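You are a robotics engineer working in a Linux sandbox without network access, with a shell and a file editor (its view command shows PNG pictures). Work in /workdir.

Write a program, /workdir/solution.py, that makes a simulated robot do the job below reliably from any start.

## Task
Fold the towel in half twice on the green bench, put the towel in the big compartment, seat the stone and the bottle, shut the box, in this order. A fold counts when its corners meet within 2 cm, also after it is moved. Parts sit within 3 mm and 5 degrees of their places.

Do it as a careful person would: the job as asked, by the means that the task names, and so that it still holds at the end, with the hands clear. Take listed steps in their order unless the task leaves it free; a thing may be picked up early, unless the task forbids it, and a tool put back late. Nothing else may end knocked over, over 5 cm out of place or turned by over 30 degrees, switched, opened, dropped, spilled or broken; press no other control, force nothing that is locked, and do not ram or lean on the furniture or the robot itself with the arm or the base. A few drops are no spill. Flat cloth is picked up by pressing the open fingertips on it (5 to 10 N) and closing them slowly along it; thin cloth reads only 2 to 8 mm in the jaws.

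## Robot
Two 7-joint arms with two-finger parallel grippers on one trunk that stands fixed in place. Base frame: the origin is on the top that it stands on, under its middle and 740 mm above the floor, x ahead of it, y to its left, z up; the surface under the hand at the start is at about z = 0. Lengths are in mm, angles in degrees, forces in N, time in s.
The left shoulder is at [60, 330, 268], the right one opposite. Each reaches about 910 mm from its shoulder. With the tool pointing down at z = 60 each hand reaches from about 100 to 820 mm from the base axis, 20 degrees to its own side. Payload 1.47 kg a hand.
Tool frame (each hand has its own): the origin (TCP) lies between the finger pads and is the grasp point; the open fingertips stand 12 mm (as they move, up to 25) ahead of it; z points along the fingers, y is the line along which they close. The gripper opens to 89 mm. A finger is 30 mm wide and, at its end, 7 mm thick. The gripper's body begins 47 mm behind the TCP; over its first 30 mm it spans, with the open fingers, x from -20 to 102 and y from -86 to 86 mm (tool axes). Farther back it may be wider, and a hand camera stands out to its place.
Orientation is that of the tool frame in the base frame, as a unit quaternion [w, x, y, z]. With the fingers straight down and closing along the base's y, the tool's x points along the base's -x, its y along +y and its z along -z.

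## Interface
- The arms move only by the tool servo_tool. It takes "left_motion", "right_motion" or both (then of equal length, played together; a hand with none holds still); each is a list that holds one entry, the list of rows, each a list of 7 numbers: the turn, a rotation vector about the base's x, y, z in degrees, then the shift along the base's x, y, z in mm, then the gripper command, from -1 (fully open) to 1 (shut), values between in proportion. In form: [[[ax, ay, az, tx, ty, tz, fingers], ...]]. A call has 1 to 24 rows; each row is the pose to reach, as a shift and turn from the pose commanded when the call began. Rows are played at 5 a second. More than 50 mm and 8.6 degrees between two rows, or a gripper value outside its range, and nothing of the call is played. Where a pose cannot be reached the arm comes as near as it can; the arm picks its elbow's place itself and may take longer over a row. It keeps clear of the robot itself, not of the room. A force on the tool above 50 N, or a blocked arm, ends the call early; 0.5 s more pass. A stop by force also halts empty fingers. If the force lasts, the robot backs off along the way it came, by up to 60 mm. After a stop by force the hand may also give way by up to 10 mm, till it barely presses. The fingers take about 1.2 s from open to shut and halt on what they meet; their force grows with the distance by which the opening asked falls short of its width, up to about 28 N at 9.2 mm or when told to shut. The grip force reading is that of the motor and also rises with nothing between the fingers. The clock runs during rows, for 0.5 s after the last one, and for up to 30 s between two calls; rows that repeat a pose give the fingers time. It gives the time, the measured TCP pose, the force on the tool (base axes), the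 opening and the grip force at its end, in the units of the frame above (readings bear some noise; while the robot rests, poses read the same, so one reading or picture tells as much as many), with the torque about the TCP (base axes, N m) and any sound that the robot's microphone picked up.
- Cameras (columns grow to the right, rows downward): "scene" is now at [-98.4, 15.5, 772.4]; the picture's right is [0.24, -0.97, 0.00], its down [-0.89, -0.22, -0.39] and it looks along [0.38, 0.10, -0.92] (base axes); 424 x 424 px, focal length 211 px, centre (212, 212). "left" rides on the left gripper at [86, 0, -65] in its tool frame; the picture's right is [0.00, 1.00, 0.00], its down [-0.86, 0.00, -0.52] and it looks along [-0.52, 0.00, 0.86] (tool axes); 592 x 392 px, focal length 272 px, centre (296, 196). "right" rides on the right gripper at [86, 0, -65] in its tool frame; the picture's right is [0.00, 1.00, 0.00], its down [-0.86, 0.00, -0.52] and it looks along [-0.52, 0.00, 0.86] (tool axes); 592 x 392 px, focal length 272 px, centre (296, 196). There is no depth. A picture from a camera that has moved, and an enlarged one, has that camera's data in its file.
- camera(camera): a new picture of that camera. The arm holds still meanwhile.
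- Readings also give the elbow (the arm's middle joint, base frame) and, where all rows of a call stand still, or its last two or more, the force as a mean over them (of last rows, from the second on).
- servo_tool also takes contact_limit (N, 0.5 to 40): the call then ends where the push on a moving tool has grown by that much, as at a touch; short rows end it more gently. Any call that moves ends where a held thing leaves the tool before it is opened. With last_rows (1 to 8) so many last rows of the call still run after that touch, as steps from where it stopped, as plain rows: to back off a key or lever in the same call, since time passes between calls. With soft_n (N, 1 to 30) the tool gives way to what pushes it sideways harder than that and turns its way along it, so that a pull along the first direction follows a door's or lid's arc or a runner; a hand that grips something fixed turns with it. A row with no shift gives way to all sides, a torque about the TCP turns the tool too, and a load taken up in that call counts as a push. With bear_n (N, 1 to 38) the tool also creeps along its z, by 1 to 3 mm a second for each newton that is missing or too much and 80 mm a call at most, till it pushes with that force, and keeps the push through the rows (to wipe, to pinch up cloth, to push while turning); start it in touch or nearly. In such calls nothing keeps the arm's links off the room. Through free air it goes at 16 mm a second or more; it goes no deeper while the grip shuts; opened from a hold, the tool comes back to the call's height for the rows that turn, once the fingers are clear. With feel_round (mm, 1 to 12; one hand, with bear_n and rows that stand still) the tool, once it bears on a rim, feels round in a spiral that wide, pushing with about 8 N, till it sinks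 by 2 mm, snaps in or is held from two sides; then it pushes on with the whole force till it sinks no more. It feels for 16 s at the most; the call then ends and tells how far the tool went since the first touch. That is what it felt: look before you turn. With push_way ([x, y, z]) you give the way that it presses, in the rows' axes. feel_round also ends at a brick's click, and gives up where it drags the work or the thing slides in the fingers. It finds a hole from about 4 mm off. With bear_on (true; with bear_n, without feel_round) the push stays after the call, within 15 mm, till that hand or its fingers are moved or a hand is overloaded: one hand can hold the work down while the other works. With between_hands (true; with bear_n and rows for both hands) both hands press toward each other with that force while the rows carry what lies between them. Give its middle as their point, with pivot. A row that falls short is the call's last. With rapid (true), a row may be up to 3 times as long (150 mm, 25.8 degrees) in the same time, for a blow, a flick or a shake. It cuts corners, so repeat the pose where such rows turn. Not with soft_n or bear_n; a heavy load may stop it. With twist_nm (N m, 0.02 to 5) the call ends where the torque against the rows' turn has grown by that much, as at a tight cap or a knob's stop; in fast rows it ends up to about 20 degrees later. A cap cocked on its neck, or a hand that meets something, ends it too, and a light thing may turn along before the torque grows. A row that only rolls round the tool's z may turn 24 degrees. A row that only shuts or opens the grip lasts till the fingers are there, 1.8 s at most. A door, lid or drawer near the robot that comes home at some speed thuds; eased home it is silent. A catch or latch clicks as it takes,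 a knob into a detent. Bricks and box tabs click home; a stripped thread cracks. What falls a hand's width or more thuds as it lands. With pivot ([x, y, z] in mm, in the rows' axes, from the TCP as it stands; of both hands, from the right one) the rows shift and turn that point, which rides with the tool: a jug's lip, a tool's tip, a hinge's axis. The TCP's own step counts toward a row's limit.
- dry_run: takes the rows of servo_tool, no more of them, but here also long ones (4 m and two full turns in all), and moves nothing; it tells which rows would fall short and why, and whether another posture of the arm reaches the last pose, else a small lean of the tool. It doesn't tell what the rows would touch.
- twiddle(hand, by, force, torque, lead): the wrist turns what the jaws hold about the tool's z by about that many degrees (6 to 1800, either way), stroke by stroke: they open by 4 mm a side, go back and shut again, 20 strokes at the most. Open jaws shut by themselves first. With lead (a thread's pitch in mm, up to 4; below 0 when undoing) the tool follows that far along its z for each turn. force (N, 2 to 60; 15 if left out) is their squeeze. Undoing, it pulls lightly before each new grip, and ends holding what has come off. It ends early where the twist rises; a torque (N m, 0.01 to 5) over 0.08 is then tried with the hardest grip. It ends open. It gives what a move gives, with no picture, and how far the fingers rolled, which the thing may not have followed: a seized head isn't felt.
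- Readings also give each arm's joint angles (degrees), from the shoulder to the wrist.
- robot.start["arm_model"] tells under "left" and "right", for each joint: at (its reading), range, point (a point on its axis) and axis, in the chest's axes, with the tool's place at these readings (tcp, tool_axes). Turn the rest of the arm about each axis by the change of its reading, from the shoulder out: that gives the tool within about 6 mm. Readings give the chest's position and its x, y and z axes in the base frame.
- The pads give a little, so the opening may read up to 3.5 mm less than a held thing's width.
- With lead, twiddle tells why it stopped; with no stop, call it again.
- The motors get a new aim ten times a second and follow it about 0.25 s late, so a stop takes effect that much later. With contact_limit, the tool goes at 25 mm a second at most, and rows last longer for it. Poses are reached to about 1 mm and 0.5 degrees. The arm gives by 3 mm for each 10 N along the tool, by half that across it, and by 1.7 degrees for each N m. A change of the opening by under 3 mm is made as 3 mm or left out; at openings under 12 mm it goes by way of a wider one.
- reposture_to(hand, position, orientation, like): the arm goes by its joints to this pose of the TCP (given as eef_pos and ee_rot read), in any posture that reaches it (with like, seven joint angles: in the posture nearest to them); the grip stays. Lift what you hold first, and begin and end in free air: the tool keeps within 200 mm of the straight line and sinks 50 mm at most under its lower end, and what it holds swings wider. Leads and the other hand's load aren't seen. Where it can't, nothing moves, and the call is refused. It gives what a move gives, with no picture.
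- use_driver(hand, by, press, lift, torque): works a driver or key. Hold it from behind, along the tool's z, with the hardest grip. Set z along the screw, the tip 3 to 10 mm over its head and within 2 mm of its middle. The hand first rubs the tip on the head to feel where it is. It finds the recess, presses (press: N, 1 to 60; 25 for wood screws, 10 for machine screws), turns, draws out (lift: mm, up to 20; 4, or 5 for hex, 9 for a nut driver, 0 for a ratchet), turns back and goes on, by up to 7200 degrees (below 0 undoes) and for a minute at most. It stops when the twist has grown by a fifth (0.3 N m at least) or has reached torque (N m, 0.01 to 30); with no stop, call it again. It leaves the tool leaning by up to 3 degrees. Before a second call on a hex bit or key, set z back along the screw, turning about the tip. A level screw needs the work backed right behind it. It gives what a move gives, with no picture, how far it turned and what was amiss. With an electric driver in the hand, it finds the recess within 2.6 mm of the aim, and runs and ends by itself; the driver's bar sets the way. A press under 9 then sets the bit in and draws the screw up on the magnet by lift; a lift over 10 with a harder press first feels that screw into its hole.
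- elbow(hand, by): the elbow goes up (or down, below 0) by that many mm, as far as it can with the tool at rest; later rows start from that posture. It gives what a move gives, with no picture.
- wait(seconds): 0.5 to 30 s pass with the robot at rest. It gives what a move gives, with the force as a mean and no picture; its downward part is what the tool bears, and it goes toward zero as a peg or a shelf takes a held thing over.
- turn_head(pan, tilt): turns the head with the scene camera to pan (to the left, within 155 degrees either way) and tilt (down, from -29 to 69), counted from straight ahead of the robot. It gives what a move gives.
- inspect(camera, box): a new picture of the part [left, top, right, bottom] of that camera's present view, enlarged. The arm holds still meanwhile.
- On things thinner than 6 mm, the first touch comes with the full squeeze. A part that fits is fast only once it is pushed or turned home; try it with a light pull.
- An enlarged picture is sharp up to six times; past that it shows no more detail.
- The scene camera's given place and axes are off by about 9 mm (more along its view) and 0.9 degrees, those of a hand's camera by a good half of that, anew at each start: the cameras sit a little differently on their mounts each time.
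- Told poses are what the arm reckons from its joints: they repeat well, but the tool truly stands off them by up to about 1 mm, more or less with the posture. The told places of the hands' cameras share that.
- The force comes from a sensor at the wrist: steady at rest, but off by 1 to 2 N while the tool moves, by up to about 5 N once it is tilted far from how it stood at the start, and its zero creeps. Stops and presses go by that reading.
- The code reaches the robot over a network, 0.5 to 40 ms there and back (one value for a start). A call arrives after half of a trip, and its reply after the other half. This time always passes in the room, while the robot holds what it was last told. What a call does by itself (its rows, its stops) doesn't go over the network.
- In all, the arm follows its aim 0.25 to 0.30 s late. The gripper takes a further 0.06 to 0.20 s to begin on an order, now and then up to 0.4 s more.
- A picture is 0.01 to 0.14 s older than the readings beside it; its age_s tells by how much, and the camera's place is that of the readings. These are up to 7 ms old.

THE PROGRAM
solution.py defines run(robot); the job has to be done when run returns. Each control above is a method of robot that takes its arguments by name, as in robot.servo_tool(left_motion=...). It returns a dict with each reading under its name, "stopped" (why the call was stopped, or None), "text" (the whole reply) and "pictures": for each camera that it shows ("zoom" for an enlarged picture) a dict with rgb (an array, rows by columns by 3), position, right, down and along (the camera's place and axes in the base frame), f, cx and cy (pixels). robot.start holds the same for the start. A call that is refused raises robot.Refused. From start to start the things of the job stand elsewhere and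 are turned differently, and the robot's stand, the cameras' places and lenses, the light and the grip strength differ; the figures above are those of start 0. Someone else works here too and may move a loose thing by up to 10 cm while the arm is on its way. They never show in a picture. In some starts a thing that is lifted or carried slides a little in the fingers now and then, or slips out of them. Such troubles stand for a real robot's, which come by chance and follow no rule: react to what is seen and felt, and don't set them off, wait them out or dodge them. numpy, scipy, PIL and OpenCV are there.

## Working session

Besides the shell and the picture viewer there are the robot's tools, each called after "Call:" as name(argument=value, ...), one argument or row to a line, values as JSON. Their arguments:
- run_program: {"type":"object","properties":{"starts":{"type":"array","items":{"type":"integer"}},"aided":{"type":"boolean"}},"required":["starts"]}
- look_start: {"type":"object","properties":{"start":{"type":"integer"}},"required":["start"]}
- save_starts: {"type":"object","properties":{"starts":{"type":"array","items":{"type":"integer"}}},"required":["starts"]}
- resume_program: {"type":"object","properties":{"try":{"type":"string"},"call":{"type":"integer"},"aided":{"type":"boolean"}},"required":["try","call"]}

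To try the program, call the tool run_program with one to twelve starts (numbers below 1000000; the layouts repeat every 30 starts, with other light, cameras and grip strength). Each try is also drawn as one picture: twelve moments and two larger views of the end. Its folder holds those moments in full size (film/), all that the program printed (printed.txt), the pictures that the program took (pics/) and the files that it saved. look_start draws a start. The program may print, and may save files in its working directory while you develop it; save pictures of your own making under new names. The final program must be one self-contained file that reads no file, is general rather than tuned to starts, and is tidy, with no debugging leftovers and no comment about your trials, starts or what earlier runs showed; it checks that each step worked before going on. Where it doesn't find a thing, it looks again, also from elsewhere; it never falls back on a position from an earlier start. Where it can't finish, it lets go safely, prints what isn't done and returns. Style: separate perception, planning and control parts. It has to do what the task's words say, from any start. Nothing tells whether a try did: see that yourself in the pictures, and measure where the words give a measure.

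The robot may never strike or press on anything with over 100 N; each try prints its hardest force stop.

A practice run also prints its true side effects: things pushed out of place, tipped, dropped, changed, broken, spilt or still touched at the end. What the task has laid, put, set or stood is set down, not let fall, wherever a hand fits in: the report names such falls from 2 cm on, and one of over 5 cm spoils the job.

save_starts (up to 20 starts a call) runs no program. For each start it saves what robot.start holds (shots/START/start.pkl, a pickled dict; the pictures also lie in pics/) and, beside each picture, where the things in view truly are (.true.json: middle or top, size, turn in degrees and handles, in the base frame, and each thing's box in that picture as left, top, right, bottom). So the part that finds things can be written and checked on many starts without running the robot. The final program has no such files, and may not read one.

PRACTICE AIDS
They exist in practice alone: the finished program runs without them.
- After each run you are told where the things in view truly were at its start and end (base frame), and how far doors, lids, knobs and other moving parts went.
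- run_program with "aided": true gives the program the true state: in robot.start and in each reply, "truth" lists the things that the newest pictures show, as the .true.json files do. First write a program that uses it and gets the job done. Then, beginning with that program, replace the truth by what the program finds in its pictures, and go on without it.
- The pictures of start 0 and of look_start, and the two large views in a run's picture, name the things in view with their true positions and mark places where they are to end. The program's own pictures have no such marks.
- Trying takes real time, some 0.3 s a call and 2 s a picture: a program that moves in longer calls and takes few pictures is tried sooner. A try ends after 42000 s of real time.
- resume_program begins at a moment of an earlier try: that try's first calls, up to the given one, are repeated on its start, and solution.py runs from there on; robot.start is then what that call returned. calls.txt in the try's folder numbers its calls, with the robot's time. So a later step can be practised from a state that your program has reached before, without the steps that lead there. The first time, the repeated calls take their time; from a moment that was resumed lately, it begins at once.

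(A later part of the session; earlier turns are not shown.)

```bash
cd /workdir && cat src/g_strokes.py
```

```text
# ======================================================================================
# Planning: handling the towel
#
# Every step with the towel is a stroke. To spread, halve or stow it, the jaws bite an edge,
# lift the towel till it hangs, take it to a station and lay it down there. The second fold,
# the flip, is made where the towel lies. A shift slides it over the bench under pressed
# fingertips. The frame of a bite faces from the edge into the cloth. A jaw's state is its
# frame, then its height and its tilt.
# ======================================================================================

BITE_DEPTH, CORNER_ROOM, LEAST_SPAN = 15.0, 70.0, 88.0
FULL_SPAN = TOWEL_SIDE - 2 * CORNER_ROOM
HALF_SIDE = TOWEL_SIDE / 2
SPANS = (LEAST_SPAN, FULL_SPAN)
BERTH = {"stone": 50.0, "bottle": 80.0, "lid": 12.0}
TILTS = (0.0, 20.0, -20.0, 40.0, -40.0)


@dataclass(frozen=True)
class Jaw:
    """A hand at the towel's edge, with its camera to the left (side 1) or right (-1) and its wrist leaning that way."""
    hand: str
    side: int
    lean: float = 0.0

    def pose(self, state, opening=3.0):
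        axes = tool_axes(state[..., 2] - 90 * self.side, -self.lean, self.side * state[..., 4])
        tips = at_height(state[..., :2], state[..., 3] + 15 * np.sin(np.radians(abs(self.lean))))
        return Pose(tips - tip_length(opening) * axes[..., 2], axes)


@dataclass(frozen=True)
class Rub:
    """How the fingertips go from a `first` to a `last` opening while they press on the cloth.

    The jaw goes ahead by the part `drift` of that change, and its rear finger stands lower by `heel`.
    `trim` is a tilt that makes up for how the hand is off level.
    """
    first: float
    last: float
    drift: float
    heel: float
    force: float
    trim: float = 0.0

    @property
    def openings(self):
        return np.r_[[self.first] * 3, np.linspace(self.first, self.last, 11), self.last]

    def state(self, frames, opening, height=4.0):
        tilt = self.trim + np.degrees(np.arctan2(self.heel, max(opening + 7, 15)))
        return np.array([(*frame, height, tilt) for frame in placed(frames, self.drift * abs(opening - self.first))])


BITES = {"spread": Rub(42.0, 0.0, 0.2, 1.2, 8.0), "halve": Rub(46.0, 0.0, 0.2, 1.2, 8.0),
         "flip": Rub(55.0, 0.0, 0.35, 2.0, 8.0), "stow": Rub(70.0, 0.0, 0.35, 3.0, 8.0), "shift": Rub(88.0, 88.0, 0.0, 0.0, 8.0)}
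WIPE, PAT = Rub(14.0, 88.0, 0.5, 6.0, 4.0), Rub(0.0, 0.0, 0.0, 0.0, 3.0)


@dataclass(frozen=True)
class Stroke:
    """`kind` is "spread", "halve", "flip", "stow" or "shift"; the jaws hold at `offsets` to the left of the station.

    A spread that goes `to_and_fro` first drags the towel the other way, which opens edges that are tucked under.
    """
    kind: str
    offsets: tuple
    width: float
    length: float = TOWEL_SIDE
    to_and_fro: bool = False

    @property
    def span(self):
        return self.offsets[0] - self.offsets[-1]

    @property
    def side(self):
        return 1 if sum(self.offsets) >= 0 else -1

    @property
    def way(self):
        """(along, height) of the jaws at the station, and for a flip their tilt."""
        if self.kind == "spread":
            top = 360.0 - 0.3 * self.span
            drag = (10.0, 295.0), (200.0, 140.0), (self.length - 10, 100.0)
            return *drag * self.to_and_fro, (self.length, top), (self.length - 215.0, 115.0), (0.0, 7.0)
        if self.kind == "halve":
            return (-25.0, 285.0), (215.0, 115.0), (110.0, 85.0), (31.0, 7.0)
        if self.kind == "flip":
            angles = np.linspace(0, np.pi, 21)
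            return tuple(zip(34 + (self.length - 69) * (1 - np.cos(angles)) / 2, 8 + 4 * angles + 100 * np.sin(angles) ** 1.4,
                             np.interp(angles, (1.25, 2.35), (0.0, -35.0))))
        return (55.0, 280.0), (65.0, 200.0), (20.0, 150.0), (-40.0, 80.0), (-60.0, 16.0)

    @property
    def release(self):
        """How wide the jaws open and how far they go back meanwhile, so that a finger on the cloth stays in place."""
        return {"flip": (50.0, 0.0), "stow": (30.0, 0.0)}.get(self.kind, (58.0, 29.0))

    @property
    def sheet(self):
        """The part of the bench that the cloth sweeps, in the station's frame."""
        first, last = (-25.0, self.length - 10) if self.kind == "spread" else (-25.0, 185.0)
        return Rect(np.array([(first + last) / 2, 0.0]), 0.0, (last - first, self.width))

    @property
    def stances(self):
        """The ways to put the hands on the bites, which are listed from left to right."""
        if not self.span:
            return [(Jaw(hand, side),) for hand in HANDS for side in (1, -1)]
        if self.span < FULL_SPAN:
            ways = [(1, 12.0, -1, 12.0), (1, 0.0, -1, 24.0), (1, 24.0, -1, 0.0)]
        else:
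            ways = [(1, 0.0, -1, 0.0), (1, 0.0, -1, 16.0), (1, 16.0, -1, 0.0), (1, 7.0, 1, 0.0), (-1, 0.0, -1, 7.0)]
        return [(Jaw(hands[0], *way[:2]), Jaw(hands[1], *way[2:])) for hands in (HANDS, HANDS[::-1]) for way in ways]

    def state(self, station, along, height, tilt=0.0):
        return np.array([(*placed(station, along, offset), height, tilt) for offset in self.offsets])

    def middle(self, station):
        """Where the middle of the towel comes to lie."""
        if self.kind == "flip":
            return placed(station, 0.75 * self.length, *self.offsets)[:2]
        return placed(station, 0.0 if self.kind == "stow" else self.sheet.centre[0])[:2]

    def tips(self, station):
        """Frames at which the towel's free corners come to lie, facing into the cloth."""
        if self.kind == "spread":
            return [placed(station, self.length + 30 - 0.3 * self.span, 0.75 * end * self.span, -135 * end) for end in (1, -1)]
        if self.kind == "halve":
            return [placed(station, 0.0, end * HALF_SIDE, -45 * end) for end in (1, -1)]
        return [placed(station, self.length, 0.0, 135 * self.side) if self.kind == "flip" else placed(station, -102.0)]

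    def next_holds(self, frames):
        """The holds that the towel may offer once this stroke has laid it at these stations."""
        if self.kind == "halve":
            return [flipping_hold(placed(frames, 0.0, end * HALF_SIDE, -90 * end), end) for end in (1, -1)]
        if self.kind != "spread":
            return [stowing_hold(*self.tips(frames))] if self.kind == "flip" else []
        if not self.span:
            return [Hold(spreading(LEAST_SPAN, end), [placed(placed(frames, 230, end * 40, -110 * end), 0, across) for across in (44, -44)])
                    for end in (1, -1)]
        edges = [placed(frames, self.length - 50, 0.0, 180), placed(frames, 130, self.side * (self.width / 2 - BITE_DEPTH), -90 * self.side)]
        return [Hold(HALVE, [placed(edge, 0.0, offset) for offset in HALVE.offsets]) for edge in edges]


@dataclass
class Hold:
    """The frames of the bites for a stroke, a cost for how little it promises and, for a flip, its station."""
    stroke: Stroke
    bites: list
    cost: float = 0.0
    station: np.ndarray = None

    def moved(self, origin, goals):
        return replace(self, bites=[moved(bite, origin, goals) for bite in self.bites],
                       station=None if self.station is None else moved(self.station, origin, goals))


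def spreading(span, end, length=325.0, to_and_fro=False):
    """The stroke that lays the towel out from jaws `span` apart, with a corner by the left (end 1) or the right one."""
    width = min(TOWEL_SIDE, span + 150.0)
    outer = min(width / 2 - CORNER_ROOM, span) if span < FULL_SPAN else span / 2
    return Stroke("spread", tuple(sorted({end * outer, end * (outer - span)}, reverse=True)), width, length, to_and_fro)


HALVE = Stroke("halve", (FULL_SPAN / 2, -FULL_SPAN / 2), TOWEL_SIDE)
STOW, SHIFT = Stroke("stow", (0.0,), HALF_SIDE), Stroke("shift", (0.0,), TOWEL_SIDE)


def flipping_hold(station, side, length=TOWEL_SIDE):
    """`station` faces from one pair of tips of the halved towel to the other, with the cloth on its left (side 1) or right."""
    offset = side * HALF_SIDE / 2
    return Hold(Stroke("flip", (offset,), HALF_SIDE, length), [placed(station, BITE_DEPTH, offset)], station=station)


def stowing_hold(tips):
    """`tips` faces from the four tips of the folded towel to its middle."""
    return Hold(STOW, [placed(tips, 21.0)])


def plucking_holds(points, cost=0.0):
    """Holds on the top layer alone, by which the towel falls open however it is folded."""
    return [Hold(spreading(0.0, 1), [np.r_[point, facing]], cost) for point in points for facing in range(0, 360, 45)]


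def unfolding_holds(towel, likely_tips):
    """The holds that bring a rumpled towel nearer to hanging flat from both ends of one edge. A stroke costs about 40."""
    def bite(index):
        return placed(np.r_[towel.at(index), towel.inward(index)], BITE_DEPTH)

    def pair(first, second):
        left, right = bite(min(first, second)), bite(max(first, second))
        facing = heading(left_of(right[:2] - left[:2]))
        return [np.r_[frame[:2], facing + np.clip(wrap(frame[2] - facing), -35, 35)] for frame in (left, right)]

    def hem(index):
        """How likely the outline is an edge of the cloth's own there."""
        return towel.thinness(bite(index)) * (0.3 + 0.7 * towel.free.take(index, mode="wrap"))

    def tip(corner):
        """How likely a corner is one of the cloth's own."""
        thin = max(towel.thinness(placed(np.r_[corner.point, corner.inward], depth)) for depth in (26.0, 45.0))
        expected = any(norm(corner.point - tips[:2]) < 80 for tips in likely_tips)
        return 1 - (1 - np.sqrt(corner.merit) * (0.15 + 0.85 * thin)) * (0.7 if expected else 1.0)

    corners, room = sorted(towel.corners, key=tip)[-5:], int(CORNER_ROOM)
    holds = [Hold(spreading(0.0, 1), [bite(index)], 150 - 25 * hem(index)) for index in range(0, len(towel.outline), 30)]
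    holds += plucking_holds([point for point in towel.prism.lattice(40) if towel.depth_inside(point) > 25], 190.0)
    for corner, way in itertools.product(corners, (1, -1)):
        first, run = corner.index + way * room, towel.smooth_run(corner.index, way)
        holds.append(Hold(spreading(0.0, 1), [bite(first)], 150 - 25 * (tip(corner) + hem(first))))
        for span in SPANS:
            steps = [step for step in range(int(span), int(span) + 60, 4) if span <= norm((bite(first + way * step) - bite(first))[:2]) < span + 25]
            for second in [first + way * step for step in steps[:1] + steps[1:][-1:]]:
                beyond = np.clip(abs(second - corner.index) + 20 - run, 0, 60)
                hope = hem(first) * hem(second) * (0.5 + 0.5 * tip(corner)) * (1 - beyond / 200)
                cost = 135 - 10 * (tip(corner) + hem(first) + hem(second)) - hope * (33 + 0.16 * span)
                holds.append(Hold(spreading(span, way), pair(first, second), cost))
    for start, end in itertools.permutations(corners, 2):
        chord, arc = end.point - start.point, (end.index - start.index) % len(towel.outline)
        skews = np.abs(wrap(np.array([start.inward - 45, end.inward - 135]) - heading(chord)))
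        if 200 < norm(chord) < TOWEL_SIDE + 12 and arc < 400 and skews.max() < 35:
            first, second = start.index + room, start.index + arc - room
            whole = np.mean([hem(start.index + step) for step in range(25, arc - 20, 25)]) / (1 + ((arc - TOWEL_SIDE) / 20) ** 4)
            hope = max(np.sqrt(tip(start) * tip(end) * hem(first) * hem(second)), whole)
            holds.append(Hold(HALVE, pair(first, second), 120 * (1 - hope) + 0.1 * (TOWEL_SIDE - norm(chord)) + 0.2 * skews.sum()))
    return holds


def folded_holds(towel, stroke, station):
    """The next holds on a towel that a stroke has folded at a station; none if its outline is not that of the fold."""
    middle = np.r_[towel.prism.centre, station[2] + wrap(towel.prism.yaw - station[2], 90.0)]
    size = np.ptp(np.percentile(towel.seen_from(middle), (8, 92), axis=0), axis=0)
    excess = size - (HALF_SIDE, stroke.width)
    note("folded?", excess, towel.area / size.prod())
    if (excess > 22).any() or (excess < -22).any() or not 0.9 < towel.area / size.prod() < 1.06:
        return []
    if stroke.kind == "flip":
        return [stowing_hold(towel.square_corner(placed(middle, size[0] / 2, -stroke.side * size[1] / 2, 135 * stroke.side)))]
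    tips = {end: towel.square_corner(placed(middle, -size[0] / 2, end * size[1] / 2, -45 * end))[:2] for end in (1, -1)}
    holds = [flipping_hold(np.r_[tips[end], heading(tips[-end] - tips[end])], end, norm(tips[1] - tips[-1])) for end in tips]
    return [replace(hold, bites=[placed(bite, towel.edge_ahead(bite, 15.0) + BITE_DEPTH) for bite in hold.bites]) for hold in holds]


def arm_margin(hand, joints, room, opening):
    """How far a working arm is from its limits and from the room."""
    tool = arm_chain(hand, joints)[2]
    prisms = [prism for prism in (*room.prisms.values(), *FEET[:2], *FEET[4:]) if (tool.point[..., 2] < prism.height + 100).any()]
    points = gripper_points(opening)
    from_shoulder = (norm(arm_spheres(hand, joints) - SHOULDER[other(hand)]) - SPHERE_RADII).min(-1)
    return np.min([3 * (joint_slack(joints) - 3), reach_slack(joints) - 3, room_gap(hand, joints, room.walls) - 13,
                   3 * things_gap(tool, points, prisms), things_gap(tool, points, FEET[2:4]) - 21,
                   np.nan_to_num(from_shoulder - 148), 2 * np.nan_to_num(80 - np.abs(joints[..., 4]))], axis=0)


def pair_margin(joints):
    """How far the working arms are from each other, or the one from the resting other."""
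    gap = arms_gap({**{hand: resting_posture(hand) for hand in HANDS}, **joints})
    return 5 * (gap - 4) if len(joints) == 2 else 2 * (gap - 33)


def poise(stance, frames, height, tilts, room, opening=3.0):
    """Tilts each jaw at its frames so as to give its arm most room. Returns the states, the margins and the windings.

    A winding counts the full turns by which a wrist differs from its jaw's facing; it cannot change on the way.
    """
    frames = np.array(frames)
    states = np.concatenate([frames, np.broadcast_to([height, 0.0], frames.shape[:2] + (2,))], -1)
    joints, margins = np.full(frames.shape[:2] + (7,), np.nan), np.full(frames.shape[:2], -99.0)
    for (index, jaw), tilt in itertools.product(enumerate(stance), tilts):
        tight = np.flatnonzero((margins[index] < 25) & (margins[:index] > 0).all(0))
        trial = upright_posture(jaw.hand, jaw.pose(np.c_[states[index, tight, :4], np.full(len(tight), tilt)], opening))
        tight, trial = tight[np.isfinite(trial[:, 0])], trial[np.isfinite(trial[:, 0])]
        margin = arm_margin(jaw.hand, trial, room, opening)
        better = margin > margins[index, tight] + 4
        states[index, tight[better], 4] = tilt
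        joints[index, tight[better]], margins[index, tight[better]] = trial[better], margin[better]
    margin = np.minimum(margins.min(0), pair_margin({jaw.hand: postures for jaw, postures in zip(stance, joints)}))
< truncated lines 282-318 >
... """The least margin of the arms as they follow the jaws through these states."""
    rows = glide(states, 45.0)
    postures = {jaw.hand: follow(jaw.hand, joints[jaw.hand], jaw.pose(rows[:, index], opening)) for index, jaw in enumerate(stance)}
    return min([pair_margin(postures).min()] + [arm_margin(hand, postures[hand], room, opening).min() for hand in postures])


def postures_at(stance, state):
    return {jaw.hand: upright_posture(jaw.hand, jaw.pose(own)) for jaw, own in zip(stance, state)}


@dataclass
class Course:
    """A planned stroke: the jaws' states from the bite till they hang at the station, and from there till they let go."""
    stroke: Stroke
    stance: tuple
    station: np.ndarray
    carry: list
    lay: list
    cost: float

    def sweeps(self, towel, points):
        """How far points lie from the part of the bench that the towel and the jaws pass over."""
        spots = [towel.outline]
        spots += [jaw.pose(state).outward(gripper_points(56.0))[:36, :2] for jaw, state in zip(self.stance, self.carry[0])]
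        if self.stroke.kind == "flip":
            spots.append(self.stance[0].pose(self.lay[-1][0]).outward(gripper_points(FULL_OPENING))[:42, :2])
        elif self.stroke is SHIFT:
            spots += [moved(at_height(point, 0.0), self.carry[0][0, :3], glide(self.carry + self.lay, 40.0)[:, 0, :3])[:, :2]
                      for point in towel.outline[::20]]
        elif self.stroke.kind in ("spread", "halve"):
            spots += [self.carry[-2][:, :2].mean(0) + 0.3 * self.stroke.width * direction(np.arange(0, 360, 45)),
                      np.array([placed(self.station, *corner)[:2] for corner in self.stroke.sheet.corners()])]
        hull = cv2.convexHull(np.concatenate(spots).astype(np.float32))[:, 0]
        normals = -left_of(unit(np.roll(hull, -1, 0) - hull))
        return (points @ normals.T - (hull * normals).sum(1)).max(-1)


class StrokePlanner:
    """Finds for a hold the hands and the station from which the later strokes can be made too."""

    SHIFTING, IN_THE_WAY = 16.0, {"stone": 5.0, "bottle": 5.0, "lid": 8.0}

    def __init__(self, room, box):
        room = room.without("towel", *SEATS)
        self.box, self.room = box, room.with_open_box()
        self.grid = Grid(room.bench.centre, np.ptp(room.bench.corners(), axis=0) / 2 + 60, 8.0)
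        self.clearance = room.clearance(self.grid.points)
        self.frames, self.stations = {}, {}

    @staticmethod
    def _sheets(stroke, frames):
        return np.stack([placed(frames, *point)[..., :2] for point in stroke.sheet.lattice(50)], -2)

    def _free_frames(self, stroke):
        """The stations at which the cloth has room, how much, and the cost of the strokes that would follow."""
        if stroke is STOW:
            centre = self.box.pose.outward(at_height(COMPARTMENT.centre, 0.0))
            return np.array([(*centre[:2], self.box.yaw + turned) for turned in range(45, 360, 90)]), np.full(4, 99.0), np.zeros(4)
        frames = np.array(list(itertools.product(range(0, 680, 22), range(-506, 507, 22), range(0, 360, 15))), float)
        middles = placed(frames, stroke.sheet.centre[0])[:, :2]
        frames = frames[np.max([norm(middles - SHOULDER[hand][:2]) for hand in HANDS], axis=0) < 760]
        margins = self.grid.read(self.clearance, self._sheets(stroke, frames), -99.0).min(1)
        free = np.flatnonzero(margins > 0)
        free = free[np.linspace(0, len(free) - 1, min(len(free), 2500)).astype(int)]
        onward = np.array([self._costs(hold) for hold in stroke.next_holds(frames[free])])
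        onward = np.minimum(onward - onward.min(initial=999.0), 2 * self.SHIFTING)
        return frames[free], margins[free], onward.min(0) if stroke is HALVE else onward.mean(0)

    def _workable(self, stroke, stance):
        """The stations at which a stance can make a stroke, their costs and the hands' difference in winding."""
        if stroke not in self.frames:
            self.frames[stroke] = self._free_frames(stroke)
        if (stroke, stance) not in self.stations:
            (frames, margins, onward), first = self.frames[stroke], None
            for key in ((stroke.way[-1][0] - stroke.release[1], 45.0), *stroke.way[::-1]):
                _, margin, winding = self._poise_at(stroke, stance, frames, key)
                first = winding if first is None else first
                keep = (margin > 0) & (winding == first).all(0)
                frames, margins, onward, first = frames[keep], np.minimum(margins, margin)[keep], onward[keep], first[:, keep]
            self.stations[stroke, stance] = frames, tightness(margins) + onward, first[0] - first[-1]
        return self.stations[stroke, stance]

    def _poise_at(self, stroke, stance, frames, key):
        along, height = key
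        tilts, opening = (TILTS, 3.0) if height > 50 else (TILTS[:3 if stroke.kind == "spread" else 1], 30.0)
        return poise(stance, [placed(frames, along, offset) for offset in stroke.offsets], height, tilts, self.room, opening)

    def _passing(self, stance, keys):
        """What it costs a hand to pass one (frames, height, tilt, opening) after another."""
        _, margins, turns = zip(*(poise(stance, [frames], height, [tilt], self.room, opening) for frames, height, tilt, opening in keys))
        return tightness(np.min(margins, axis=0) * (np.ptp(turns, axis=0)[0] == 0))

    def _taking(self, hold, stance):
        """For holds with arrays of frames: the jaws' first states, and what it costs a stance to make the stroke."""
        stroke = hold.stroke
        bitten, margin, winding = poise(stance, hold.bites, 0.0, TILTS[:1], self.room, BITES[stroke.kind].first + 6)
        if stroke.kind == "flip":
            keys = [(BITE_DEPTH, 0.0, 0.0, 60.0), (stroke.length - 25, 0.0, 0.0, 70.0)] + [(*key, 30.0) for key in stroke.way[10::5]]
            return [bitten], self._passing(stance, [(placed(hold.station, along, *stroke.offsets), *rest) for along, *rest in keys])
        inward, height = stroke.way[0][1] * np.array((0.3, 0.95) if stroke is STOW else (0.12, 0.6))
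        lifted, good = bitten.copy(), margin > 0
        ahead = inward * np.mean([direction(frames[good, 2]) for frames in hold.bites], axis=0)
        lifted[:, good], high, high_winding = poise(stance, [frames[good] + at_height(ahead, 0.0) for frames in hold.bites], height, TILTS, self.room)
        margin[good] = np.where((high_winding == winding[:, good]).all(0), np.minimum(margin[good], high), 0.0)
        _, costs, twists = self._workable(stroke, stance)
        laying = np.array([costs[twists == twist].min(initial=np.inf) for twist in (0, 1, 2, -2, -1)])[(winding[0] - winding[-1]).clip(-2, 2)]
        return [bitten, lifted], tightness(margin) + sum(jaw.lean ** 2 for jaw in stance) / 80 + laying

    def _costs(self, hold):
        """For holds with arrays of frames: the cost of the stroke in the best stance, and after a flip that of stowing."""
        costs = np.min([self._taking(hold, stance)[1] for stance in hold.stroke.stances], axis=0)
        if hold.stroke.kind == "flip":
            costs += np.minimum(self._costs(*hold.stroke.next_holds(hold.station)), 3 * self.SHIFTING)
        return costs

    def onward(self, stroke, stance, carry, joints, span, loose, dread=1.0):
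        """The best course for jaws that start from these postures, pass the states `carry` and then keep a span, or None.

        `dread` weighs the cost of having loose things in the way.
        """
        frames, costs, twists = self._workable(stroke, stance)
        winding, sheets = windings(stance, carry[0], [joints[jaw.hand] for jaw in stance]), self._sheets(stroke, frames)
        costs = np.where(twists == winding[0] - winding[-1], costs + norm(frames[:, :2] - carry[0][0, :2]) / 150, np.inf)
        for name, prism in loose.items():
            costs += dread * self.IN_THE_WAY[name] * (prism.distance(sheets).min(-1, initial=999) < BERTH[name])
        for _ in range(12):
            if not np.isfinite(costs).any():
                break
            best = costs.argmin()
            keys = [self._poise_at(stroke, stance, frames[best:best + 1], key) for key in stroke.way]
            unwind = 360.0 * (keys[0][2][0, 0] - winding[0])
            lay = [widened(states[:, 0] + [0, 0, unwind, 0, 0], span) for states, _, _ in keys]
            middle = glide([carry[-1], lay[0]], 10.0)
            middle = middle[len(middle) // 2]
            middle[:, 3] = lay[0][:, 3]
            leaving = np.c_[placed(lay[-1], -stroke.release[1]), lay[-1][:, 3:] + [60.0, 0]]
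            for pull in (0.0, 0.3, 0.6):
                via = middle + np.r_[pull * ((420.0, 0.0) - middle[:, :2].mean(0)), 0, 0, 0]
                if way_margin(stance, joints, [*carry, via, *lay, leaving], self.room) > 0:
                    return Course(stroke, stance, frames[best] + [0, 0, unwind], [*carry, via, lay[0]], lay[1:], costs[best])
            costs[(norm(frames[:, :2] - frames[best, :2]) < 40) & (np.abs(wrap(frames[:, 2] - frames[best, 2])) < 20)] = np.inf
        return None

    def _course(self, hold, stance, carry, loose):
        joints = postures_at(stance, carry[0])
        if hold.stroke.kind != "flip":
            return self.onward(hold.stroke, stance, carry, joints, hold.stroke.span, loose)
        states = carry + [hold.stroke.state(hold.station, *key) for key in hold.stroke.way]
        if way_margin(stance, joints, states[::3] + states[-1:], self.room) > 0:
            return Course(hold.stroke, stance, hold.station, states[:17], states[17:], 0.0)
        return None

    def _shifts(self, hold, towel):
        """Courses that slide the towel to where a hold can be taken with room to spare."""
        middle = np.mean(hold.bites, axis=0)
        start = placed(middle, 45.0, 0.0, 90.0) if hold.stroke.kind in ("spread", "halve") else np.r_[towel.prism.centre, middle[2]]
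        steps = np.array(list(itertools.product(range(-360, 361, 30), range(-360, 361, 30), range(-180, 181, 18))), float)
        rim = at_height(towel.outline[::30], 0.0)
        first, midway, last = (-np.min([self.grid.read(self.clearance, moved(point, start, start + part * steps), -99.0) for point in rim], axis=0)
                               for part in (0.0, 0.5, 1.0))
        allowed = 30.0 if hold.stroke.kind in ("spread", "halve") else -5.0
        keep = (midway < np.maximum(1.5 * allowed, first + 5)) & (last < allowed)
        steps, costs = steps[keep], (norm(steps[:, :2]) / 40 + np.abs(steps[:, 2]) / 12 + 0.2 * (midway.clip(0) + (last + 10).clip(0)))[keep]
        for slip in ((0, 0, 0), (18, 18, 12), (-18, -18, 12), (18, -18, -12), (-18, 18, -12)):
            costs = costs + self._costs(hold.moved(start, start + steps + slip)).clip(max=90.0 if any(slip) else np.inf) / 5
            keep = np.argsort(costs)[:min(np.isfinite(costs).sum(), 600)]
            steps, costs = steps[keep], costs[keep]
        for stance, turned in itertools.product(SHIFT.stances, (0.0, 45.0, -45.0)) if len(steps) else ():
            totals = costs + abs(turned) / 10 + self._passing(stance, [(start + part * steps + [0, 0, turned], 0.0, 0.0, FULL_OPENING) for part in (0, 0.5, 1)])
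            states = [np.r_[start + part * steps[totals.argmin()] + [0, 0, turned], 0.0, 0.0][None] for part in (0, 1)]
            if np.isfinite(totals.min()) and way_margin(stance, postures_at(stance, states[0]), states, self.room, FULL_OPENING) > 0:
                yield Course(SHIFT, stance, states[1][0, :3], states[:1], states[1:], hold.cost + totals.min())

    def courses(self, holds, towel, loose, shifts_made):
        """Courses for these holds or towards them, the most promising first. `loose` has the things that can be put aside."""
        options = []
        for stroke in {hold.stroke for hold in holds}:
            group = [hold for hold in holds if hold.stroke == stroke]
            joined = Hold(stroke, list(np.swapaxes([hold.bites for hold in group], 0, 1)), station=np.array([hold.station for hold in group]))
            takings = [self._taking(joined, stance) for stance in stroke.stances]
            later = np.nan_to_num(self._costs(joined)) - np.nan_to_num(np.min([costs for _, costs in takings], axis=0))
            for stance, (carry, costs) in zip(stroke.stances, takings):
                options += [(group[index].cost + costs[index] + later[index], group[index], stance, [states[:, index] for states in carry])
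                            for index in np.flatnonzero(np.isfinite(costs))]
        shifting = self.SHIFTING * (1 + shifts_made)
        options += [(hold.cost + shifting + 15, hold, None, None) for hold in sorted(holds, key=lambda hold: hold.cost)[:4]]
        while options:
            options.sort(key=lambda option: -option[0])
            cost, hold, stance, carry = options.pop()
            if hold is None:
                yield carry
            elif stance is None:
                options += [(course.cost + shifting, None, None, course) for course in self._shifts(hold, towel)]
            elif course := self._course(hold, stance, carry, loose):
                yield replace(course, cost=cost)


def plan_approach(course, room):
    """Postures just over the bites, as (hand, joints) in the order in which the hands can go there, or None."""
    over, opening = course.carry[0] + [0, 0, 0, 85.0, 0], BITES[course.stroke.kind].first
    span = norm(over[0, :2] - over[-1, :2])
    for apart, order in itertools.product((0, 50, 100, 160), itertools.permutations(range(len(over)))):
        postures, approach = {hand: resting_posture(hand) for hand in HANDS}, []
        for index in order:
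            hand, state = course.stance[index].hand, widened(over, span + apart * len(approach))[index]
            joints = upright_posture(hand, course.stance[index].pose(state))
            refused = any(arm == hand and np.abs(joints - posture).max() < 2 for arm, posture in room.refused)
            if refused or arm_margin(hand, joints, room, opening) <= 0 or arms_gap({**postures, hand: joints}) < 33 or not find_route(
                    hand, postures[hand], joints, lambda trial: posture_gap(hand, trial, room, postures[other(hand)], opening), room):
                break
            postures[hand] = joints
            approach.append((hand, joints))
        else:
            return approach
    return None


def plan_parking(thing, course, towel, room):
    """A carry that takes a thing out of a course's way, and as far as can be out of the reach that the hands share."""
    def cost_of(points):
        shared = np.max([norm(points - SHOULDER[hand][:2]) for hand in HANDS], axis=0).min(1)
        return 0.3 * (850 - shared).clip(0) + 3 * (BERTH[thing.name] + 25 - course.sweeps(towel, points).min(1)).clip(0)

    carries = (plan_carry(thing, goals, costs, room) for goals, costs in free_poses(thing, room, cost_of))
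    return next((carry for carry in carries if carry), None)
```

```bash
cd /workdir && cat src/j_folder.py
```

```text
class Folder:
    """Handles the towel. `stroke` is the last one that laid it down, at the frame `station`."""

    def __init__(self, place, packer):
        self.place, self.arms, self.eyes, self.packer = place, place.arms, place.eyes, packer
        self.planner = StrokePlanner(place.room, place.things["box"])
        self.stance = self.state = self.stroke = self.station = self.middle = None
        self.failed_bites, self.shifts_made = [], 0

    @property
    def hands(self):
        return [jaw.hand for jaw in self.stance]

    @property
    def joints(self):
        return {hand: self.arms.joints(hand) for hand in self.hands}

    @property
    def span(self):
        return norm(self.state[0, :2] - self.state[-1, :2])

    @property
    def holding(self):
        return [self.arms.opening[hand] < 1 and self.arms.width(hand) > 0.8 for hand in self.hands]

    @property
    def loose(self):
        return {name: thing.prism for name, thing in self.place.things.items() if name in SEATS}

    def _check_grip(self):
        if not all(self.holding):
            raise Trouble("the towel is not in the fingers")

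    def _see(self, hand):
        return Towel([self.eyes.look(hand)], self.place.bench)

    def _play(self, states, openings=None, **options):
        openings = [self.arms.opening[self.hands[0]]] * len(states) if openings is None else openings
        paths = {jaw.hand: [jaw.pose(state[index], max(opening, 3.0)) for state, opening in zip(states, openings)]
                 for index, jaw in enumerate(self.stance)}
        touched = self.arms.play(paths, dict.fromkeys(paths, openings), lenient=True, **options)
        self.state = states[-1].copy()
        return touched

    def _glide(self, states, step, settle=0, **options):
        return self._play([*glide([self.state, *states], step), *[states[-1]] * settle], **options)

    def _at_height(self, height):
        return np.c_[self.state[:, :3], np.full(len(self.state), height), self.state[:, 4]]

    def _tip_height(self):
        return self.arms.pose(self.hands[0]).outward([0, 0, tip_length(0.0)])[2]

    def _choose(self, holds):
        """The best course for one of the holds, with the loose things taken out of its way."""
        place = self.place
        covered = [name for name, prism in self.loose.items() if place.towel.depth_inside(prism.centre) > 0]
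        spots = self.failed_bites + [self.loose[name].centre for name in covered] * 3
        holds = [replace(hold, cost=hold.cost + 25 * sum(norm(bite[:2] - spot) < 35 for bite in hold.bites for spot in spots))
                 for hold in holds]
        for course in self.planner.courses(holds, place.towel, self.loose, self.shifts_made):
            approach = plan_approach(course, place.room.without(*SEATS))
            if approach:
                for name in SEATS:
                    if name not in covered:
                        self._clear(name, course)
                return course, approach
        raise Trouble("the hands do not get at the towel")

    def _clear(self, name, course):
        place = self.place
        berth = BERTH[name] if course.stroke.kind in ("spread", "halve") else BERTH[name] / 4
        for _ in range(6):
            if name not in place.things or course.sweeps(place.towel, place.things[name].prism.lattice(15)).min() > berth:
                return
            with contextlib.suppress(Trouble):
                place.measure(name)
                self.packer.put_aside(name, lambda thing: plan_parking(thing, course, place.towel, place.room))

    def _touch(self, frames, rub):
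        """Brings the fingertips down on the cloth. Returns the force and the moment on the first hand just before."""
        self._glide([rub.state(frames, rub.first, 44.0)], 20.0, settle=3)
        idle = self.arms.load(self.hands[0])
        self._glide([rub.state(frames, rub.first)], 6.0, contact_limit=6.0)
        tips = [self.arms.pose(jaw.hand).point - jaw.pose(state, rub.first).point for jaw, state in zip(self.stance, self.state)]
        if np.max(tips, axis=0)[2] > 14:
            raise Trouble("the fingers met something under the towel")
        return idle

    def _level(self, frames, rub, idle):
        """Tilts a jaw till both of its fingers press. Returns the rub with that tilt."""
        for _ in range(4):
            self._play([rub.state(frames, rub.first, 2.0)] * 4, bear_n=rub.force)
            force, moment = self.arms.load(self.hands[0]) - idle
            moment = moment + np.cross(tip_length(rub.first) * UP, force)
            on_heel = moment[:2] @ left_of(direction(frames[0, 2])) / max(force[2], 2.0) / (rub.first / 2 + 3.5)
            note("level", rub.trim, on_heel, force[2])
            if abs(on_heel) < 0.4:
                break
            rub = replace(rub, trim=rub.trim - np.degrees(0.6 * np.clip(on_heel, -1.2, 1.2) / (rub.first + 7)))
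        return rub

    def _rub(self, frames, rub):
        self._play([rub.state(frames, opening) for opening in rub.openings], rub.openings, bear_n=rub.force)

    def _take_hold(self, course, approach):
        arms, place, rub, frames = self.arms, self.place, BITES[course.stroke.kind], course.carry[0][:, :3]
        place.rest(other(approach[0][0]))
        place.rise(approach[0][0])
        arms.grip({hand: rub.first for hand, _ in approach})
        for hand, joints in approach:
            place.go(hand, joints)
        self.stance, self.state = course.stance, course.carry[0] + [0, 0, 0, 75.0, 0]
        arms.move({jaw.hand: jaw.pose(state, rub.first) for jaw, state in zip(self.stance, self.state)}, step=20.0)
        idle = self._touch(frames, rub)
        if not place.towel.is_seen_by(self.eyes.look(self.hands[0])):
            raise Trouble("the towel is not where it was")
        if course.stroke is not SHIFT:
            self._rub(frames, self._level(frames, rub, idle) if course.stroke.kind in ("flip", "stow") else rub)
            self._play([self.state] * 3)
            note("bitten", [(arms.width(hand), arms.reply[hand + "_gripper_force"]) for hand in self.hands])
            self._check_grip()
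            if max(map(arms.width, self.hands)) > 20:
                raise Trouble("the fingers hold more than cloth")

    def _slide(self, course):
        """Slides the towel over the bench."""
        start = course.carry[0][0, :3]
        self._play([self._at_height(2.0)] * 3, bear_n=6.0)
        self._glide(course.lay, 12.0, settle=1, bear_n=6.0)
        self.middle = moved(np.r_[self.place.towel.prism.centre, 0.0], start, course.station)[:2]
        self.station = self.stroke and moved(self.station, start, course.station)
        self.shifts_made += 1

    def _stretch(self, most):
        """Draws the jaws apart till the edge is taut. Returns their span, or 0 if it stays slack."""
        start, room = self.state, self.planner.room
        spans = np.arange(most, self.span, -12.0)
        span = next((span for span in spans if way_margin(self.stance, self.joints, [start, widened(start, span)], room) > 0), None)
        if span is None or not self._glide([widened(start, span)], 1.8, contact_limit=3.0):
            return 0.0
        tips = [self.arms.pose(hand).outward([0, 0, tip_length(3.0)])[:2] for hand in self.hands]
        self.state = widened(start, norm(tips[0] - tips[1]) - 2.0)
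        self.arms.move({jaw.hand: jaw.pose(state) for jaw, state in zip(self.stance, self.state)}, lenient=True)
        return norm(tips[0] - tips[1])

    def _release(self, stroke):
        """Opens the jaws, rising so that a tilted one does not dig in, and lifts them off."""
        (opening, back), parts = stroke.release, np.linspace(0, 1, 7)[1:]
        rise = np.abs(np.sin(np.radians(self.state[:, 4:]))) * (opening / 2, 0.0)
        self._play([np.c_[placed(self.state, -back * part), self.state[:, 3:] + rise * part] for part in parts], opening * parts)
        self._glide([self._at_height(70.0)], 15.0)

    def _lift(self, course):
        """Lifts what was bitten; lays it back if a layer of a folded towel stays behind."""
        if course.stroke.kind in ("flip", "stow"):
            bite = course.carry[0][0, :3]
            way = course.carry[1:12] if course.stroke is not STOW else [STOW.state(bite, *key) for key in ((28.0, 12.0), (85.0, 80.0))]
            self._glide(way, 32.0, settle=2)
            patch = Rect(bite[:2], bite[2], (16.0, 16.0)).lattice(4)
            behind = share_of(self.eyes.look(self.hands[0]), "towel", at_height(patch, 1.0))
            tw(f"peeled {behind:.2f}", bite)
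            if behind > 0.5:
                self._glide(way[::-1], 24.0)
                self._play([BITES[course.stroke.kind].state(bite[None], opening, 10.0) for opening in range(0, 56, 11)], range(0, 56, 11))
                raise Trouble("a layer of the towel stayed behind")
        self._glide(course.carry[12 if course.stroke.kind == "flip" else 1:], 32.0, settle=2)

    def _spread(self, course):
        """Draws the hanging towel out over the bench, at a station that suits the span that it is held by."""
        widths = sorted(SPANS, key=lambda width: abs(width - self.span)) if self.span and all(self.holding) else ()
        for width, (length, to_and_fro) in itertools.product(widths, ((325.0, True), (325.0, False), (240.0, False))):
            stroke = spreading(width, course.stroke.side, length, to_and_fro and width == FULL_SPAN)
            onward = self.planner.onward(stroke, self.stance, [self.state], self.joints, min(self.span, width + 28), self.loose, dread=12.0)
            if onward:
                course = onward
                self._glide(course.carry[1:], 32.0, settle=2)
                break
        else:
            self._glide([course.carry[-1]], 32.0)
        self._glide([widened(state, self.span) for state in course.lay], 20.0, settle=1)
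        self._check_grip()
        self._release(course.stroke)
        return course.stroke, course.station

    def _halve(self, course):
        """Lays the lower half on the bench and, if its corners lie flat, the held edge on its edge."""
        station, hanging = course.station, self.state
        for _ in range(2):
            self._glide([widened(state, self.span) for state in course.lay[:-1]], 24.0, settle=1)
            self._check_grip()
            left, right = (self._see(hand).corner_near(tips[:2], tips[2], 75.0) for hand, tips in zip(self.hands, HALVE.tips(station)))
            note("resting", [corner and (corner.point, round(corner.merit, 2)) for corner in (left, right)]); tw("resting", station)
            if left and right and norm(right.point - left.point) > TOWEL_SIDE - 22:
                station = np.r_[(left.point + right.point) / 2, station[2] + wrap(heading(left_of(right.point - left.point)) - station[2])]
                tw("aim", station)
                along, height = HALVE.way[-1]
                self._glide([widened(HALVE.state(station, *key), self.span) for key in ((along + 15, height + 28), (along, height))], 14.0, settle=1)
                self._check_grip()
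                self._release(HALVE)
                return HALVE, station
            self._glide([hanging], 32.0, settle=2)
        return self._spread(course)

    def _hover(self, frame, rub):
        self._glide([rub.state(frame[None], rub.first, 60.0)], 30.0)
        self._play([self.state], [rub.first])

    def _feel(self, frame):
        """Pats a spot with the shut fingertips. Returns the height at which they come to rest."""
        self._hover(frame, PAT)
        self._touch(frame[None], PAT)
        self._play([self._at_height(self._tip_height())] * 5, bear_n=PAT.force)
        height = self._tip_height()
        self._glide([self._at_height(60.0)], 30.0)
        return height

    def _flip(self, course):
        """Lays the held end on the other one, following that if it slides, and wipes it flat."""
        stroke, hand = course.stroke, self.hands[0]
        self._check_grip()
        tips = self._see(hand).square_corner(*stroke.tips(course.station))
        station = placed(np.r_[tips[:2], course.station[2]], -stroke.length)
        along, height, tilt = stroke.way[-1]
        self._glide([stroke.state(station, along - 15, height + 28, tilt)], 14.0)
        for _ in range(3):
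            self._glide([stroke.state(station, along, height, tilt)], 14.0, settle=1)
            self._check_grip()
            slid = -self._see(hand).edge_ahead(placed(station, stroke.length, *stroke.offsets, 180.0), 60.0)
            tw(f"landed {slid:.0f}", placed(station, stroke.length))
            if slid < 3.0:
                break
            station = placed(station, min(slid, 20.0))
        self._release(stroke)
        self._hover(placed(station, stroke.length - 85.0, 45.0 * stroke.side), WIPE)
        self.eyes.look(hand); tw("released", placed(station, stroke.length))
        frames = self.state[:, :3]
        self._touch(frames, WIPE)
        self._rub(frames, WIPE)
        self._glide([self._at_height(80.0)], 20.0)
        station = placed(np.r_[self._see(hand).square_corner(tips)[:2], station[2]], -stroke.length)
        tw("wiped", placed(station, stroke.length))
        heights = [self._feel(placed(station, stroke.length + 7 - depth, (depth - 15) * stroke.side)) for depth in (22.0, 16.0, -12.0)]
        self.eyes.look(hand); tw(f"felt {np.subtract(heights, heights[-1])}", placed(station, stroke.length))
        return stroke, station

    def _stow(self, course):
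        self._glide(course.lay, 20.0, settle=1)
        self._check_grip()
        self._release(STOW)
        self.eyes.look(self.hands[0]); tw("released", course.station)
        heights = [self._feel(placed(course.station, -along)) for along in (0.0, 55.0, 72.0, 84.0)]
        self.eyes.look(self.hands[0]); tw(f"felt {np.array(heights)}", course.station)
        return STOW, course.station

    def _lay(self, course):
        """Lays the hanging towel down. Returns the stroke that was made and the frame at which it was."""
        taut_span = self._stretch(FULL_SPAN + 19) if self.span and all(self.holding) else 0.0
        note("span", taut_span)
        if course.stroke is HALVE and taut_span > FULL_SPAN - 11:
            return self._halve(course)
        return {"flip": self._flip, "stow": self._stow}.get(course.stroke.kind, self._spread)(course)

    def let_go(self):
        """Opens the fingers close over whatever is under them and takes the hands up."""
        arms = self.arms
        if not self.stance:
            return
        for hand in itertools.compress(self.hands, self.holding):
            if arms.aim[hand].point[2] > 60:
                with contextlib.suppress(Trouble):
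                    arms.move({hand: arms.aim[hand].at(50.0)}, step=10.0, lenient=True, contact_limit=6.0)
        hands, self.stance = self.hands, None
        if min(arms.opening[hand] for hand in hands) < 30:
            arms.grip(dict.fromkeys(hands, 56.0), rows=4)
        middle = np.mean([arms.aim[hand].point for hand in hands], axis=0)
        with contextlib.suppress(Trouble):
            arms.move({hand: arms.aim[hand].shifted(max(100 - middle[2], 1.0) * UP) for hand in hands}, step=20.0, lenient=True)
            arms.move({hand: arms.aim[hand].shifted(25 * UP + 20 * unit(arms.aim[hand].point - middle)) for hand in hands}, lenient=True)

    def find_holds(self):
        """Looks at the towel. Returns the holds that take it further: to the next fold if the last one is good."""
        near, self.middle = self.middle, None
        towel = self.place.find_towel(near)
        holds = folded_holds(towel, self.stroke, self.station) if self.stroke and self.stroke.kind in ("halve", "flip") else []
        return holds or unfolding_holds(towel, self.stroke.tips(self.station) if self.stroke else [])

    def make(self, holds):
        """Makes the stroke of the best of these holds, or slides the towel to where it can be made."""
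        course, approach = self._choose(holds)
        note("COURSE", course.stroke, course.stance, course.cost, course.carry[0][:, :3].round().tolist(), course.station)
        self.failed_bites += list(course.carry[0][:, :2])
        try:
            self._take_hold(course, approach)
            if course.stroke is SHIFT:
                self._slide(course)
            else:
                self._lift(course)
                self.stroke, self.station = self._lay(course)
                self.middle, self.shifts_made = self.stroke.middle(self.station), 0
            self.failed_bites = []
        finally:
            self.let_go()
```

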